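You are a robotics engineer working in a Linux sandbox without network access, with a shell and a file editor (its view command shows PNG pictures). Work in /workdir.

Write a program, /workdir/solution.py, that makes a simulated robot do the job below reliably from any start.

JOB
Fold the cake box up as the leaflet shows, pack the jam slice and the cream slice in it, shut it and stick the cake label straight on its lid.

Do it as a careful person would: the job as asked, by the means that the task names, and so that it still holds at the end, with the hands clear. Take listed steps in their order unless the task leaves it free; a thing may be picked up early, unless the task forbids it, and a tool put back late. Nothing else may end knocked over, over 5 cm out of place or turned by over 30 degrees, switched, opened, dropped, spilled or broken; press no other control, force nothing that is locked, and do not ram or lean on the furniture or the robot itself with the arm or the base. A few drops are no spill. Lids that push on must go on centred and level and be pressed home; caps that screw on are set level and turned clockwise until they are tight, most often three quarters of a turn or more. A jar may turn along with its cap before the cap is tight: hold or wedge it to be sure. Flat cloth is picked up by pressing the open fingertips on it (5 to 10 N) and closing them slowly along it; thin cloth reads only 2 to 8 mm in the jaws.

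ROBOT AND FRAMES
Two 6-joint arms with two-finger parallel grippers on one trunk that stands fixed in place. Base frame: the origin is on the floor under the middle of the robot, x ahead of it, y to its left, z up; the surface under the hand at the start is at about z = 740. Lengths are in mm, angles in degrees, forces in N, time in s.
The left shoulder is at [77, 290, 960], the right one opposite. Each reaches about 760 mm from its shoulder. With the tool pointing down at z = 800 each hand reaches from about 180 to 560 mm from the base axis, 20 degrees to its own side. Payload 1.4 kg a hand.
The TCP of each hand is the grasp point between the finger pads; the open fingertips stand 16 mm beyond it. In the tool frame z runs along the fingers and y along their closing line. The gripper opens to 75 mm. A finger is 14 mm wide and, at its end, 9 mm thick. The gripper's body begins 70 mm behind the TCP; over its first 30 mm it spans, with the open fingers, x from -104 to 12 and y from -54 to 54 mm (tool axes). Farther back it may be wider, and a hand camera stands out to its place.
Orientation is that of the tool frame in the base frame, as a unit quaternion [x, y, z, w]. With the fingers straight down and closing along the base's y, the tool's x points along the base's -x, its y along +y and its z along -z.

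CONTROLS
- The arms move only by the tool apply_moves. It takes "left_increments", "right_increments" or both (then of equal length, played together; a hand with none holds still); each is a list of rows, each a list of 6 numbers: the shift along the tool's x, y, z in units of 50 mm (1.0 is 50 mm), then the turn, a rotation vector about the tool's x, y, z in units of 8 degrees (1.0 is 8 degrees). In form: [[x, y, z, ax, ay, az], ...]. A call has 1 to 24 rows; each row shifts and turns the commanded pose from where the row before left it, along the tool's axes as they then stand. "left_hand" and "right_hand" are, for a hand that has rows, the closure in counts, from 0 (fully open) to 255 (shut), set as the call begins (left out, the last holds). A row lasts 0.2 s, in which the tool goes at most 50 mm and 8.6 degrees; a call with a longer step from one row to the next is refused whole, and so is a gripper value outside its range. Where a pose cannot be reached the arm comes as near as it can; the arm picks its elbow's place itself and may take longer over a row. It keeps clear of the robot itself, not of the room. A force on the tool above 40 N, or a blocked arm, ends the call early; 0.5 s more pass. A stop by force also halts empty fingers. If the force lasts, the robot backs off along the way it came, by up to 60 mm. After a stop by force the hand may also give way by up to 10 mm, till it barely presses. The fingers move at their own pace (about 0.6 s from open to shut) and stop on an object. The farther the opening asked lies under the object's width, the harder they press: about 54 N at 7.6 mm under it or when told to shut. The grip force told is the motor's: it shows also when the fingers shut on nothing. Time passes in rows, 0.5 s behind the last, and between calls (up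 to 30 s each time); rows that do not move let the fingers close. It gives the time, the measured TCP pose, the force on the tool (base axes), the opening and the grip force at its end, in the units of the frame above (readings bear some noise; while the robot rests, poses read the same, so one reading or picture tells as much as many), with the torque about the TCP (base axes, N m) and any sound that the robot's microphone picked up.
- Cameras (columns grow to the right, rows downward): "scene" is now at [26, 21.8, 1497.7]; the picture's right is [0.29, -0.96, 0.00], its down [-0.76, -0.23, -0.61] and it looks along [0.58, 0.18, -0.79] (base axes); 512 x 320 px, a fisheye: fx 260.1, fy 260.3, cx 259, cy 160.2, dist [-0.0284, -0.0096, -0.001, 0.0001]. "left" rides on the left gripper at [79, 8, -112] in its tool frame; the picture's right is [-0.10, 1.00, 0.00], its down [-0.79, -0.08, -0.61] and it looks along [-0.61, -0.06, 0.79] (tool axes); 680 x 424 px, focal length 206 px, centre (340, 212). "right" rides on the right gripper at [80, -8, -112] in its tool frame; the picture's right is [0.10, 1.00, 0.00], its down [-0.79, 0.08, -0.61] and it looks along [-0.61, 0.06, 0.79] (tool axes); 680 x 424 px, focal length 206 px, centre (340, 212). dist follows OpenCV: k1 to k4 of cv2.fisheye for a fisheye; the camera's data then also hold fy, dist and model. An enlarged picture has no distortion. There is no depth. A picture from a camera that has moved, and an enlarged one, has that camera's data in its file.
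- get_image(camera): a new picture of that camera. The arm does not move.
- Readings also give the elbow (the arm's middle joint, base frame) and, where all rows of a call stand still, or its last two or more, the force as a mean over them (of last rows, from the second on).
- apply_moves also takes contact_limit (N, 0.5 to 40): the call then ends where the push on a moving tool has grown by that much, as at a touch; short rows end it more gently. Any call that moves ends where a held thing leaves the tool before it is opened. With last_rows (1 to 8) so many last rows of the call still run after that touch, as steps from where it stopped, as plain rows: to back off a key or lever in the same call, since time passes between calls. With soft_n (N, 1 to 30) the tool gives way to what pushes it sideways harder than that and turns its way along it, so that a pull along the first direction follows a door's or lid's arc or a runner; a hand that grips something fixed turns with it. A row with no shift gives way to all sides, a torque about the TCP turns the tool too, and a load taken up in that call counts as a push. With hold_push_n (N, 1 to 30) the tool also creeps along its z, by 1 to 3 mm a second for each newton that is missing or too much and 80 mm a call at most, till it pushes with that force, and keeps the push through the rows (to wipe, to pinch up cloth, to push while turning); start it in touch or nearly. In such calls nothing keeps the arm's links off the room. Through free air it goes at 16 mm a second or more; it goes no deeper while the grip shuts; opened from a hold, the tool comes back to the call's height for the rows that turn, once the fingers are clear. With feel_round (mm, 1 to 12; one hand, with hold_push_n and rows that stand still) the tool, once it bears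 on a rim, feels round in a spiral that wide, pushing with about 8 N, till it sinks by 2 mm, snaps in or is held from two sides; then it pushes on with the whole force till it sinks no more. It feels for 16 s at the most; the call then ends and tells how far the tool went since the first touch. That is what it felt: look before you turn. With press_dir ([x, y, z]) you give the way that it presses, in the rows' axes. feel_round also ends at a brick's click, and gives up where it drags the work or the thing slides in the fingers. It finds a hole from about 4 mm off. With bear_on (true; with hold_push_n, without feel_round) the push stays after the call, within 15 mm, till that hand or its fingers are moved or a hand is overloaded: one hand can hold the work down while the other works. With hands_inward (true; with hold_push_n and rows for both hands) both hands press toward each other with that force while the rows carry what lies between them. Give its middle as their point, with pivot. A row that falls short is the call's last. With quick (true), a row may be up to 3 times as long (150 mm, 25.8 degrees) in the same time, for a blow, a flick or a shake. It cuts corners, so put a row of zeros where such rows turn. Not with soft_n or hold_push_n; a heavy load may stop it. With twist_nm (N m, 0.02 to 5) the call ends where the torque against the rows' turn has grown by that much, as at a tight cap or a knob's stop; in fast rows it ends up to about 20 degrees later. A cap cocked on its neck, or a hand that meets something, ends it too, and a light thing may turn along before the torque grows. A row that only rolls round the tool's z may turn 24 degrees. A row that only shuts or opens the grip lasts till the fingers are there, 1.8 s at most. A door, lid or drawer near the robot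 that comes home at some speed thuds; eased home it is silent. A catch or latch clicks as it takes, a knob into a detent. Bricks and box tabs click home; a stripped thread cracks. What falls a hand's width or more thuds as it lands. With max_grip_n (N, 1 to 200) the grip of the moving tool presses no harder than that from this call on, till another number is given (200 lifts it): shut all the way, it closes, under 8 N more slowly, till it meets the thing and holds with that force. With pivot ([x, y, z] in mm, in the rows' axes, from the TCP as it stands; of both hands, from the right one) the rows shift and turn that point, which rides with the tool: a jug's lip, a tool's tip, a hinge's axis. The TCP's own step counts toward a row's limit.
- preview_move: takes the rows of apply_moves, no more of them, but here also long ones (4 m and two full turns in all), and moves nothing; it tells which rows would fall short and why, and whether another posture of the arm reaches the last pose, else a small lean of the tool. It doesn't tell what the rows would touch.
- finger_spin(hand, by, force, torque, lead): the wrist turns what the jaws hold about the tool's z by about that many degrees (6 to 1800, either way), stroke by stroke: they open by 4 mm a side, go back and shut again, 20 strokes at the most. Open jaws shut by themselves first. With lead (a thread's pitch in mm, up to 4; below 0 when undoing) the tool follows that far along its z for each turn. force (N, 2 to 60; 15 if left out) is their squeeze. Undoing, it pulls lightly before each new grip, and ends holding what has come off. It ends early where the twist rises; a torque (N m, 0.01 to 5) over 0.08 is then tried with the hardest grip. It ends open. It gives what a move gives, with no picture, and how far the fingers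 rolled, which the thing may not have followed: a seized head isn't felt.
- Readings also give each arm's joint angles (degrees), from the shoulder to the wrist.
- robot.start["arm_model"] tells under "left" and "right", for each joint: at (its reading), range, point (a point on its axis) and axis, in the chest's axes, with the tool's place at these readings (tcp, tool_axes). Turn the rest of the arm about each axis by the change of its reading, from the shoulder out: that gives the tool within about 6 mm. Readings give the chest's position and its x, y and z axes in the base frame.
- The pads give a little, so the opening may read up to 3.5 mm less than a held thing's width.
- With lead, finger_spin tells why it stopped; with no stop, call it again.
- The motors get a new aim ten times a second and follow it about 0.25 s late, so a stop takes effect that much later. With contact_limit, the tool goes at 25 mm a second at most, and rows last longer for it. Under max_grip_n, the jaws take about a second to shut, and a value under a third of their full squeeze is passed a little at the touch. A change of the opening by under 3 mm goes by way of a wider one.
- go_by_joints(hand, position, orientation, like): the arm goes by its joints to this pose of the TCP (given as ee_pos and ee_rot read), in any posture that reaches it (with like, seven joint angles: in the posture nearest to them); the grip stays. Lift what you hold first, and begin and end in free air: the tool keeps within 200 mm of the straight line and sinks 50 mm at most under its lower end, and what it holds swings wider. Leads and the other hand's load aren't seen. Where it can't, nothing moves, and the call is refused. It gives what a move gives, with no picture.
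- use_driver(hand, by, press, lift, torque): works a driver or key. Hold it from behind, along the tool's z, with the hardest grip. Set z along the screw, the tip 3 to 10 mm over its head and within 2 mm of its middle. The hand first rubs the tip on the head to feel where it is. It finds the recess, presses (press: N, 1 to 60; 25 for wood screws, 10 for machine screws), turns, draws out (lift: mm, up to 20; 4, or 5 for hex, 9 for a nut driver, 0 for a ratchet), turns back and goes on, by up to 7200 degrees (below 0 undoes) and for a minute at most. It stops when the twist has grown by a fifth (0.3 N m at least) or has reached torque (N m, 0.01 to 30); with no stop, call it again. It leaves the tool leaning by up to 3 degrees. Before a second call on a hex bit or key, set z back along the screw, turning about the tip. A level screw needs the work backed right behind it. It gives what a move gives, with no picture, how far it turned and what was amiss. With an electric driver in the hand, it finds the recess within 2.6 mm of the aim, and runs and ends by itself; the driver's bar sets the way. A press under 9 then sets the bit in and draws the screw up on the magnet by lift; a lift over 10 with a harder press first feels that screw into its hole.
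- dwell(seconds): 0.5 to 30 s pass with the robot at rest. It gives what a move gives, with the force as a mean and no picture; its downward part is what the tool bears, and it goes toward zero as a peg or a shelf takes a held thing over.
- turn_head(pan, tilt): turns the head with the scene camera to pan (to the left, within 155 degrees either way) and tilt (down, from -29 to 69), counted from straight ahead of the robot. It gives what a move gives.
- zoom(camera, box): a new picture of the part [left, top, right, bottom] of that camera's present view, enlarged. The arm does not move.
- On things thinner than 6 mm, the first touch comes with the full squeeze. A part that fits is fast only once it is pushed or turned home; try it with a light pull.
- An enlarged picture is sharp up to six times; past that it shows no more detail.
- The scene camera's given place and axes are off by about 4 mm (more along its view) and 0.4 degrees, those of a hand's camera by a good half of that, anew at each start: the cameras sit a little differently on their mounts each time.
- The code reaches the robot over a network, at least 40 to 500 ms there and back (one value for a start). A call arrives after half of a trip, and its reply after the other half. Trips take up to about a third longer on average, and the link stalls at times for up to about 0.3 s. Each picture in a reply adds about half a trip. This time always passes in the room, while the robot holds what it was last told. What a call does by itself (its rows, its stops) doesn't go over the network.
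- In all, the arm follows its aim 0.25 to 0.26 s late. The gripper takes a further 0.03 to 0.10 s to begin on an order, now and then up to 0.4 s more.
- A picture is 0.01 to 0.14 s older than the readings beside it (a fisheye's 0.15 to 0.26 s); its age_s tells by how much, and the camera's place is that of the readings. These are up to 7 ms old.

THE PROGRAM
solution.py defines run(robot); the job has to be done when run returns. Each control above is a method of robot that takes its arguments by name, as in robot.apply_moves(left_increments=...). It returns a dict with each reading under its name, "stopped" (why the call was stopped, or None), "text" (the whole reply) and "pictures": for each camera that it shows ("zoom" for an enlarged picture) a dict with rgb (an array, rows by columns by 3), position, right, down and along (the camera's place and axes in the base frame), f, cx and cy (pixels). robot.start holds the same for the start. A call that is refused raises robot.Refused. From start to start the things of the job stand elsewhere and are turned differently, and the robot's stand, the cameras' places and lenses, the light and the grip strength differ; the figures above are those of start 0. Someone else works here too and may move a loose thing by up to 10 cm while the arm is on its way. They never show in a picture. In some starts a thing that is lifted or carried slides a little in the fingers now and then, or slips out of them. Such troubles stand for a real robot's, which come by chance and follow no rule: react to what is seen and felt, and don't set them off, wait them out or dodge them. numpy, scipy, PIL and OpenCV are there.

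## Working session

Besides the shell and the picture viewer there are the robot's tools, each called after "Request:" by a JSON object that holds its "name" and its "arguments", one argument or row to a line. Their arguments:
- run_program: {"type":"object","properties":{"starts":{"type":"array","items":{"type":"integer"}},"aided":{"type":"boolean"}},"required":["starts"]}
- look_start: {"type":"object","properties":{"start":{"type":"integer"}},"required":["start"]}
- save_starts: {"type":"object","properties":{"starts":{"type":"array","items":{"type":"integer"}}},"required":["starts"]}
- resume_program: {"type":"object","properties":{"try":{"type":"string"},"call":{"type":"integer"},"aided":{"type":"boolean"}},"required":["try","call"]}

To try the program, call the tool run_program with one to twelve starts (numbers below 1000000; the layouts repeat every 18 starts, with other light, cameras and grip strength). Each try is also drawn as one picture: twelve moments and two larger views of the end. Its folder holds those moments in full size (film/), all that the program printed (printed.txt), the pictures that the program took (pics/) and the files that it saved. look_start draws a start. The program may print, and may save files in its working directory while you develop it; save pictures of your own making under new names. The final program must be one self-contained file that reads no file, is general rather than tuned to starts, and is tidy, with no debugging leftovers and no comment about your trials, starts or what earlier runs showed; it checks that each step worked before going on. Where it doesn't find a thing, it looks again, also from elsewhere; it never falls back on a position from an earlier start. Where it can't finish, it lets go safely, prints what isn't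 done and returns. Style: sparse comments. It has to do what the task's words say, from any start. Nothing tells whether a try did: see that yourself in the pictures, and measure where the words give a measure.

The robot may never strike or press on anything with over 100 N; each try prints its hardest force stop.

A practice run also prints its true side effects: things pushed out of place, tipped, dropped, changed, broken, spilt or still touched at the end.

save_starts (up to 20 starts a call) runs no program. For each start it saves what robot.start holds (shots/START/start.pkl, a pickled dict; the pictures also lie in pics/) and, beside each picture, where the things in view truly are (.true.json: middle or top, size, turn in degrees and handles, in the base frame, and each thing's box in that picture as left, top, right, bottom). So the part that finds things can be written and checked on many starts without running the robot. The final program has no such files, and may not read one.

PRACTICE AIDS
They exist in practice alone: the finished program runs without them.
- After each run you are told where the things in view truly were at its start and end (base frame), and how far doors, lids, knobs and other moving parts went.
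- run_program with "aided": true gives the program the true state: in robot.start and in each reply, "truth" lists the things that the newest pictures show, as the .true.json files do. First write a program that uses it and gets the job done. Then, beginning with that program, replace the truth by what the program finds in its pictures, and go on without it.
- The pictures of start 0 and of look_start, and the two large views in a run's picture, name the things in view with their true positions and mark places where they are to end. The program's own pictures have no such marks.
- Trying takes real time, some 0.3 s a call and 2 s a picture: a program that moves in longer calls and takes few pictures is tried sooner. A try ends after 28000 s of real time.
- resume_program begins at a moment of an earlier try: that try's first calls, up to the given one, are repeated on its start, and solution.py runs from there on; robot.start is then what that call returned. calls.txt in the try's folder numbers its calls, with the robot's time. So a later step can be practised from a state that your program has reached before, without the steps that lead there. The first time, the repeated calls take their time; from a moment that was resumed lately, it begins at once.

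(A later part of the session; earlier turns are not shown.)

```bash
cd /workdir && ls -la . dev runs | head -150
```

```text
.:
total 72
drwxr-xr-x  8 agent agent  4096 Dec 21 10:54 .
drwxr-xr-x 22 root  root   4096 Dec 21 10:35 ..
drwxr-xr-x  2 agent agent  4096 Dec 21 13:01 __pycache__
drwxr-xr-x  2 agent agent  4096 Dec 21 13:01 dev
-rwxr-xr-x  1 agent agent    83 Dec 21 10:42 mk.sh
-rw-r--r--  1 agent agent   590 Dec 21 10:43 mont.py
drwxr-xr-x  2 agent agent  4096 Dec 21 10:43 pics
-rwxr-xr-x  1 agent agent   384 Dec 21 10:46 res.sh
drwxr-xr-x 38 agent agent  4096 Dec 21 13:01 runs
drwxr-xr-x 20 agent agent  4096 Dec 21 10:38 shots
-rw-r--r--  1 agent agent 12684 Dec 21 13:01 solution.py
drwxr-xr-x  3 agent agent  4096 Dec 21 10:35 start0
-rwxr-xr-x  1 agent agent   224 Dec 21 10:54 v.sh

dev:
total 2056
drwxr-xr-x 2 agent agent    4096 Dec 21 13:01 .
drwxr-xr-x 8 agent agent    4096 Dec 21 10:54 ..
-rw-r--r-- 1 agent agent    2186 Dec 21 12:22 cal.py
-rw-r--r-- 1 agent agent    1446 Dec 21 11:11 cal1.py
-rw-r--r-- 1 agent agent    1321 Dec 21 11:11 cal2.py
-rw-r--r-- 1 agent agent     782 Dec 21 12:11 coll1.py
-rw-r--r-- 1 agent agent    2817 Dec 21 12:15 coll2.py
-rw-r--r-- 1 agent agent    1395 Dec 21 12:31 coll3.py
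-rw-r--r-- 1 agent agent    2525 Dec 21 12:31 coll4.py
-rw-r--r-- 1 agent agent     759 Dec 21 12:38 coll5.py
-rw-r--r-- 1 agent agent 1551923 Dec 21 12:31 collD.pkl
-rw-r--r-- 1 agent agent    1689 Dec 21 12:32 collM.pkl
-rw-r--r-- 1 agent agent  330416 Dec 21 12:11 collS.pkl
-rw-r--r-- 1 agent agent     416 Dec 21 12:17 collx.npy
-rw-r--r-- 1 agent agent    1327 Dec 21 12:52 deck1.py
-rw-r--r-- 1 agent agent    1291 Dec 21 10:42 e1.py
-rw-r--r-- 1 agent agent    1794 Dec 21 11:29 e10.py
-rw-r--r-- 1 agent agent     604 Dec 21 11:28 e11.py
-rw-r--r-- 1 agent agent     391 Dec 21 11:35 e12.py
-rw-r--r-- 1 agent agent     544 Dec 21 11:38 e13.py
-rw-r--r-- 1 agent agent    1625 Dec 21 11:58 e14.py
-rw-r--r-- 1 agent agent    1320 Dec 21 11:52 e15.py
-rw-r--r-- 1 agent agent    1283 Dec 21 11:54 e16.py
-rw-r--r-- 1 agent agent    1277 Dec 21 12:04 e17.py
-rw-r--r-- 1 agent agent     244 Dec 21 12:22 e18.py
-rw-r--r-- 1 agent agent     980 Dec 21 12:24 e19.py
-rw-r--r-- 1 agent agent    1126 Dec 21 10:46 e2.py
-rw-r--r-- 1 agent agent     969 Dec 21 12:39 e20.py
-rw-r--r-- 1 agent agent    1027 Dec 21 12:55 e21.py
-rw-r--r-- 1 agent agent     848 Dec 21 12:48 e22.py
-rw-r--r-- 1 agent agent     974 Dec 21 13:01 e23.py
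-rw-r--r-- 1 agent agent     708 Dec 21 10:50 e3.py
-rw-r--r-- 1 agent agent     450 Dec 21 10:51 e4.py
-rw-r--r-- 1 agent agent     862 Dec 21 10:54 e5.py
-rw-r--r-- 1 agent agent     951 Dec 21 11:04 e6.py
-rw-r--r-- 1 agent agent     769 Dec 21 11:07 e7.py
-rw-r--r-- 1 agent agent    1107 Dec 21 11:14 e8.py
-rw-r--r-- 1 agent agent    1133 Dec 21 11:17 e9.py
-rw-r--r-- 1 agent agent    4548 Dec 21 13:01 fake.py
-rw-r--r-- 1 agent agent     909 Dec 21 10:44 geo.py
-rw-r--r-- 1 agent agent    1585 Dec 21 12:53 geo2.py
-rw-r--r-- 1 agent agent     612 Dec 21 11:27 hs.py
-rw-r--r-- 1 agent agent     674 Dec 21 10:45 kin.py
-rw-r--r-- 1 agent agent    1033 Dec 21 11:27 kp.py
-rw-r--r-- 1 agent agent     736 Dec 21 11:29 kp2.py
-rw-r--r-- 1 agent agent    1218 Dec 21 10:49 lay.py
-rw-r--r-- 1 agent agent    5887 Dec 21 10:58 lib0.py
-rw-r--r-- 1 agent agent    7684 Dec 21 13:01 lib1.py
-rw-r--r-- 1 agent agent    1117 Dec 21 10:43 rect.py
-rw-r--r-- 1 agent agent    1444 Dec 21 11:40 sup.py
-rw-r--r-- 1 agent agent    3016 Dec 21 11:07 vis0.py
-rw-r--r-- 1 agent agent    1617 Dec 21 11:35 x0.py
-rw-r--r-- 1 agent agent    1580 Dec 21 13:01 x1.py

runs:
total 152
drwxr-xr-x 38 agent agent 4096 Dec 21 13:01 .
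drwxr-xr-x  8 agent agent 4096 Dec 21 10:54 ..
drwxr-xr-x  3 agent agent 4096 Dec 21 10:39 002_start1
drwxr-xr-x  4 agent agent 4096 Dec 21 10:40 003_start4
drwxr-xr-x  4 agent agent 4096 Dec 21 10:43 004_start8
drwxr-xr-x  4 agent agent 4096 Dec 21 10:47 005_start3
drwxr-xr-x  4 agent agent 4096 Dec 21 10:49 006_start3
drwxr-xr-x  4 agent agent 4096 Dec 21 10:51 007_start2
drwxr-xr-x  4 agent agent 4096 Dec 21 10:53 008_start2
drwxr-xr-x  4 agent agent 4096 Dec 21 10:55 009_start2
drwxr-xr-x  4 agent agent 4096 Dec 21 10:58 010_start8
drwxr-xr-x  4 agent agent 4096 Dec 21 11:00 011_start8
drwxr-xr-x  4 agent agent 4096 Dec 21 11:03 012_start8
drwxr-xr-x  4 agent agent 4096 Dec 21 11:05 013_start3
drwxr-xr-x  4 agent agent 4096 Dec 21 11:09 014_start3
drwxr-xr-x  4 agent agent 4096 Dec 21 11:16 015_start3
drwxr-xr-x  4 agent agent 4096 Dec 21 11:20 016_start3
drwxr-xr-x  4 agent agent 4096 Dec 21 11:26 017_start3
drwxr-xr-x  4 agent agent 4096 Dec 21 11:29 018_start3
drwxr-xr-x  4 agent agent 4096 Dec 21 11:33 019_start3
drwxr-xr-x  4 agent agent 4096 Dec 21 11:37 020_start3
drwxr-xr-x  4 agent agent 4096 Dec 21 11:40 021_start3
drwxr-xr-x  4 agent agent 4096 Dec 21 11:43 022_start3
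drwxr-xr-x  4 agent agent 4096 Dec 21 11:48 023_start3
drwxr-xr-x  4 agent agent 4096 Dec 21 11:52 024_start3
drwxr-xr-x  4 agent agent 4096 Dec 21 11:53 025_start3
drwxr-xr-x  3 agent agent 4096 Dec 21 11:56 026_start3
drwxr-xr-x  4 agent agent 4096 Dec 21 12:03 027_start3
drwxr-xr-x  4 agent agent 4096 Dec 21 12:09 028_start3
drwxr-xr-x  4 agent agent 4096 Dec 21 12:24 029_start2
drwxr-xr-x  4 agent agent 4096 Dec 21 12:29 030_start2
drwxr-xr-x  4 agent agent 4096 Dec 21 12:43 031_start2
drwxr-xr-x  4 agent agent 4096 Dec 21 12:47 032_start2
drwxr-xr-x  4 agent agent 4096 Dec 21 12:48 033_start2
drwxr-xr-x  4 agent agent 4096 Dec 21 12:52 034_start2
drwxr-xr-x  4 agent agent 4096 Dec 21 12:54 035_start3
drwxr-xr-x  4 agent agent 4096 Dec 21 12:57 036_start3
drwxr-xr-x  4 agent agent 4096 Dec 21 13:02 037_start3
```

```bash
cd /workdir && cat dev/lib1.py dev/x1.py dev/e23.py; cat mk.sh res.sh v.sh
```

```text
import numpy as np, cv2, time, pickle
from scipy.spatial.transform import Rotation as Rot
np.set_printoptions(precision=1, suppress=True, linewidth=200)
RESUME=None
HANDS=('left','right')
def V(*a): return np.array(a,float)
def norm(v): return float(np.sqrt(np.dot(v,v)))
def unit(v):
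    v=np.asarray(v,float); return v/norm(v)
def cross(a,b): return np.array([a[1]*b[2]-a[2]*b[1],a[2]*b[0]-a[0]*b[2],a[0]*b[1]-a[1]*b[0]])
def expm(w): return cv2.Rodrigues(np.radians(np.asarray(w,float)))[0]
def logm(R): return np.degrees(Rot.from_matrix(R).as_rotvec())
def rot(axis,deg): return expm(unit(axis)*deg)
def sind(a): return np.sin(np.radians(a))
def cosd(a): return np.cos(np.radians(a))
X,Y,Z=np.eye(3)
DOWN=np.diag([-1.,1,-1])
def frame(z,x):
    z=unit(z); x=unit(np.asarray(x,float)-z*np.dot(x,z)); return np.column_stack([x,cross(z,x),z])
def tip(p,R,off=(0,0,16),F=None): return (np.asarray(p,float)-R@V(*off),R,F,off)
JP=V([60,300,919],[80,300,960],[80,300,1224],[325,300,1284],[364.5,300,1210],[325,300,1174.7])
JA=V([0,0,-1],[0,1,0],[0,1,0],[0,1,0],[1,0,0],[0,0,1])
Q0=V(0,0,90,90,90,0); QLO=V(-148,-88,2,-88,2,-118); QHI=V(173,118,175,88,178,118)
KP=V(80,80,80,10,10,10)
def fk(h,q):
    m=V(1,1 if h=='left' else -1,1); pts=np.vstack([JP,(281,300,1043.7)])*m; ax=JA*(m if h=='left' else -m); R=DOWN
    for j in range(6):
        Q=expm(ax[j]*(q[j]-Q0[j])); o=pts[j].copy()
        pts[j:]=(pts[j:]-o)@Q.T+o; ax[j:]=ax[j:]@Q.T; R=Q@R
    p=pts[6]
    return p,R,np.vstack([np.cross(ax,p-pts[:6]).T,ax.T]),pts[:6]
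def ik(h,p,R,q=None):
    q=V(10,35,90,50,90,10) if q is None else np.array(q,float)
    for _ in range(40):
        p0,R0,J,_=fk(h,q); e=np.r_[p-p0,200*np.radians(logm(R@R0.T))]; J[3:]*=200
        if np.abs(e).max()<.02: break
        d=np.degrees(np.linalg.solve(J.T@J+4*np.eye(6),J.T@e)); q=np.clip(q+d*min(1,20/np.abs(d).max()),QLO,QHI)
    return q,norm(e)
def joints(r,h): return np.delete(V(*r[h+'_joint angles']),2)
def proj(c,P):
    d=np.asarray(P,float)-c['position']; x,y,z=d@c['right'],d@c['down'],d@c['along']
    if c.get('model')=='fisheye':
        r=np.hypot(x,y)+1e-9; t=np.arctan2(r,z); k=c['dist']; td=t*(1+k[0]*t**2+k[1]*t**4+k[2]*t**6+k[3]*t**8)
        return np.stack([c['cx']+c['f']*td*x/r,c['cy']+c['fy']*td*y/r],-1)
    return np.stack([c['cx']+c['f']*x/z,c['cy']+c['f']*y/z],-1)
STD=('clock','left_','right_','chest','head pan','left joints','right joints')
class Bot:
    strict=True
    def __init__(s,robot):
        s.r=robot; s.last=s.reply=robot.start; s.n=0; s.log={}; s.mem={}; s.hist=[]
        s.off={h:np.zeros(6) for h in HANDS}
        s.cmd={h:s.read(h) for h in HANDS}; s.aim=dict(s.cmd)
        if RESUME:
            s.n,s.log=RESUME[0],pickle.loads(bytes.fromhex(RESUME[1])); s.cmd,s.aim,s.off,s.mem=pickle.loads(s.log[s.n])
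    def call(s,name,**kw):
        r=getattr(s.r,name)(**kw); s.n+=1
        if 'left_ee_pos' in r: s.last=r
        s.reply=r
        ex=[l for l in r['text'].split('\n') if not l.startswith(STD) and l!='taken' and 'times; it has' not in l]
        if 'commanded pose is now the measured' in r['text'] or 'out of reach' in r['text']:
            for h in s.cmd:
                if h+'_increments' in kw: s.cmd[h]=s.read(h)
        ex=[l[:260] for l in ex if not l.startswith('stops so far')]
        if ex: print(f'  [{s.n}]',ex)
        s.hist.append((s.n,name,kw,dict(s.cmd),{k:v for k,v in r.items() if k not in('pictures',)},{k:{a:b for a,b in v.items() if a!='rgb'} for k,v in r.get('pictures',{}).items()}))
        pickle.dump(s.hist,open('hist.pkl','wb'))
        s.save()
        if s.strict and name=='apply_moves' and (r['stopped'] or 'out of reach' in r['text']): raise RuntimeError('cut short')
        return r
    def save(s):
        s.log[s.n]=pickle.dumps((s.cmd,s.aim,s.off,s.mem)); pickle.dump(s.log,open('state.pkl','wb'))
    def read(s,h):
        return np.array(s.last[h+'_ee_pos']),Rot.from_quat(s.last[h+'_ee_rot']).as_matrix()
    def q(s,h): return joints(s.last,h)
    def shift(s,h,sign,p,R,F=None,off=(0,0,16)):
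        q,_=ik(h,p,R,s.q(h)); a,A,J,_=fk(h,q); dq=sign*s.off[h]
        if F is not None: dq=dq+np.degrees(J.T@np.r_[F,cross(R@V(*off),F)]/1000/KP)
        b,B=fk(h,q+dq)[:2]
        return p+b-a,B@A.T@R
    def pose(s,h): return s.shift(h,1,*s.read(h))
    def at(s,h,off=(0,0,16)):
        p,R=s.pose(h); return p+R@V(*off)
    def path(s,left=None,right=None,step=35,turn=7,hold=0,raw=False,**kw):
        T={h:t for h,t in(('left',left),('right',right)) if t is not None}
        if not raw:
            if hasattr(type(s.r),'physical'): s.r.physical(s.aim,T,kw)
            for h,t in T.items(): s.aim[h]=t[-1]
            T={h:[s.shift(h,-1,*w) for w in t] for h,t in T.items()}
        rows={h:[] for h in T}; poses={h:[] for h in T}; cur=dict(s.cmd)
        for k in range(max(len(t) for t in T.values())):
            n=1; tg={h:t[min(k,len(t)-1)] for h,t in T.items()}
            for h,(p,R) in tg.items():
                p0,R0=cur[h]
                n=max(n,int(np.ceil(norm(p-p0)/step)),int(np.ceil(norm(logm(R0.T@R))/turn)))
            for h,(p,R) in tg.items():
                p0,R0=cur[h]; w=logm(R0.T@R)/n
                for i in range(n):
                    Ri=R0@expm(w*i)
                    rows[h].append([float(x) for x in(*(Ri.T@(p-p0)/n/50),*(w/8))])
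                    poses[h].append((p0+(p-p0)*(i+1)/n,R0@expm(w*(i+1))))
                cur[h]=(p,R)
        for h in T: rows[h]+=[[0.]*6]*hold; poses[h]+=[cur[h]]*hold
        N=len(rows[h])
        for i in range(0,N,24):
            for h in T: s.cmd[h]=poses[h][min(i+24,N)-1]
            s.call('apply_moves',**{h+'_increments':r[i:i+24] for h,r in rows.items()},**kw)
            if s.last['stopped'] or 'out of reach' in s.last['text']: break
        return s.last
    def move(s,left=None,right=None,**kw):
        return s.path(None if left is None else [left],None if right is None else [right],**kw)
    def still(s,hands,n=1,**kw):
        return s.call('apply_moves',**{h+'_increments':[[0.]*6]*n for h in hands},**kw)
    def grip(s,h,gap,n=1,**kw):
        return s.still([h],n,**{h+'_hand':int(round(np.clip(255*(1-gap/75),0,255)))},**kw)
    def settle(s,*hands,n=2,tol=.7):
        for _ in range(n):
            T={}
            for h in hands:
                p,R=s.pose(h); dp=s.aim[h][0]-p; w=logm(s.aim[h][1]@R.T)
                if norm(dp)>tol or norm(w)>tol: T[h]=(s.cmd[h][0]+dp,expm(w)@s.cmd[h][1])
            if not T: break
            s.move(**T,raw=True)
    def local(s,p): return s.mem['B'].T@(p-s.mem['O']) if 'O' in s.mem else p
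    def show(s,tag='',hands=HANDS,off=(0,0,16)):
        for h in hands:
            p,R=s.read(h); pc,Rc=s.cmd[h]; B=s.mem.get('B',np.eye(3)); Rt=B.T@s.pose(h)[1]
            print(f'[{s.n}]',tag,h[0],s.local(s.at(h,off)),'lean',np.degrees(np.arctan2(-Rt[:2,2],-Rt[2,2])),'err',B.T@(p-pc),B.T@logm(R@Rc.T),'F',B.T@V(*s.last[h+'_force']),'q',np.round(s.q(h)).astype(int),'gap',s.last[h+'_finger_gap'],s.last[h+'_gripper_force'])
    def pic(s,cam): return s.call('get_image',camera=cam)['pictures'][cam]
    def zoom(s,cam,c,P,half):
        u,v=proj(c,P); H,W=c['rgb'].shape[:2]
        u=np.clip(u,half,W-half); v=np.clip(v,half,H-half)
        return s.call('zoom',camera=cam,box=[int(u-half),int(v-half),int(u+half),int(v+half)])['pictures']['zoom']
    def truth(s):
        return {t['name'].replace('cake box ',''):t for t in s.reply.get('truth',[])}
    def angles(s,tag=''):
        T=s.truth(); b=T.get('cake box',{})
        print(f'[{s.n}]',tag,b.get('centre'),b.get('yaw'),b.get('tilt'),{''.join(w[0] for w in n.split()):int(t['now']) for n,t in sorted(T.items()) if 'now' in t})
def where(b):
    t=b.truth()['cake box']; O=V(*t['centre'][:2],740)
    if 'd' not in b.mem: b.mem['d']=(b.mem['O']-O,b.mem['B']@rot(Z,-t['yaw']))
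    O=O+b.mem['d'][0]; B=b.mem['d'][1]@rot(Z,t['yaw']); b.mem.update(O=O,B=B)
    return O,B,lambda u,v,z:O+B@V(u,v,z)
def ang(b,*names):
    T={''.join(w[0] for w in n.split()):t['now'] for n,t in b.truth().items() if 'now' in t}
    return [T.get(n) for n in names]
def boxat(b):
    t=b.truth().get('cake box',{}); return t.get('centre'),t.get('yaw'),t.get('tilt')
def hold(b,h,P,R,N,gap=40):
    b.move(**{h:tip(P+Z*60,R),h+'_hand':int(255*(1-gap/75))},step=48,turn=8.5); b.move(**{h:tip(P+Z*6,R)}); b.settle(h)
    b.path(**{h:[tip(P,R,F=-Z*4),tip(P,R,F=-Z*N)]},step=15,hold=1); b.show('hold',[h])
def unhold(b,h,P,R):
    b.path(**{h:[tip(P,R,F=-Z*3),tip(P+Z*8,R),tip(P+Z*80,R)]},step=20)
def load(b,h,I=(0,0,16)):
    """force at tool point I and left-over moment, from the joints' sag"""
    q=ik(h,*b.read(h),b.q(h))[0]; qc=ik(h,*b.cmd[h],q)[0]; p,R,J,_=fk(h,q); w=np.linalg.solve(J.T,KP*np.radians(qc-q)*1000)
    return w[:3],w[3:]-cross(R@V(*I),w[:3])
SIDE={'right':1,'left':-1}; KC=.1
def moment(a,n): return KC*n*min(a,9.6+.4*a)
def both(b,f,pts,**kw): return b.path(**{h:[f(h,*p) for p in pts] for h in HANDS},**kw)
def flapfn(b,v,uh,n):
    O,B,W=where(b); U,Vv=B[:,0],B[:,1]
    def f(h,a,r,dz=0,lean=-3,P=0,N=0,m=1):
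        s=SIDE[h]; R=rot(Vv,s*lean)@frame(-Z,-Vv); d=s*U*cosd(a)+Z*sind(a); nn=-s*U*sind(a)+Z*cosd(a)
        return tip(W(s*uh,v,0)+d*r+Z*dz,R,(0,8*s,16),-d*P-Z*N+nn*m*moment(a,n)/r)
    return f
def run(robot):
    b=Bot(robot); O,B,W=where(b); f=flapfn(b,-67,83.3,48); L=42
    def st(t):
        print(t,ang(b,'rfe','lfe','fw'),boxat(b),*[(b.local(b.at(h,(0,8*SIDE[h],16))),B.T@load(b,h,(0,8*SIDE[h],16))[0]) for h in('right','left')])
    both(b,f,[(0,L+8,60)],step=48,turn=8.5,left_hand=255,right_hand=255); both(b,f,[(0,L+8,5)]); b.settle(*HANDS)
    both(b,f,[(0,L+8,0,-3,0,5),(0,L,0,-3,3,5),(0,L,0,-3,6,4)],step=8,hold=1); st('in')
    for a in(6,12,20,30,45):
        both(b,f,[(a,L,0,-3,5)],step=5); st(a)
    both(b,f,[(40,L+3,0,0,0,0,0),(20,L+6,0,0,0,0,0)],step=8); st('rel')
    both(b,f,[(20,L+5,-9,0,0,0,0),(25,L,-9,0,2)],step=8); st('seat')
    for a,r,dz,lean in((45,L,-9,3),(65,L,-9,8),(85,33,0,14),(105,33,0,20),(125,33,1,25),(145,33,2,28),(165,33,2,30)):
        both(b,f,[(a,r,dz,lean,2 if a<80 else 0)],step=8); st(a)
    both(b,f,[(140,36,2,28,0,0,0),(100,40,2,20,0,0,0),(60,45,0,15,0,0,0),(60,45,80,0,0,0,0)],step=15); st('rest'); b.pic('right')
#!/bin/bash
cd /workdir; cat "$@" > solution.py; python3 -m py_compile solution.py
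#!/bin/bash
# res.sh rundir call files... : build solution.py for a resume
cd /workdir; R=$1; N=$2; shift; shift
cat "$@" > solution.py
python3 - <<P
import pickle,glob
f=glob.glob('runs/$R*/**/state.pkl',recursive=True)[0]
log=pickle.load(open(f,'rb')); log={$N:log[$N]}
open('solution.py','a').write('\nRESUME=($N,%r)\n'%pickle.dumps(log).hex())
P
python3 -m py_compile solution.py
#!/bin/bash
# v.sh n cols width [head lines]: montage of last n pictures of the last run
cd /workdir; R=$(ls -d runs/*|tail -1); head -${4:-0} $R/printed.txt; python3 mont.py m $2 $3 $(ls $R/pics/*.png | tail -$1); date +%T
```

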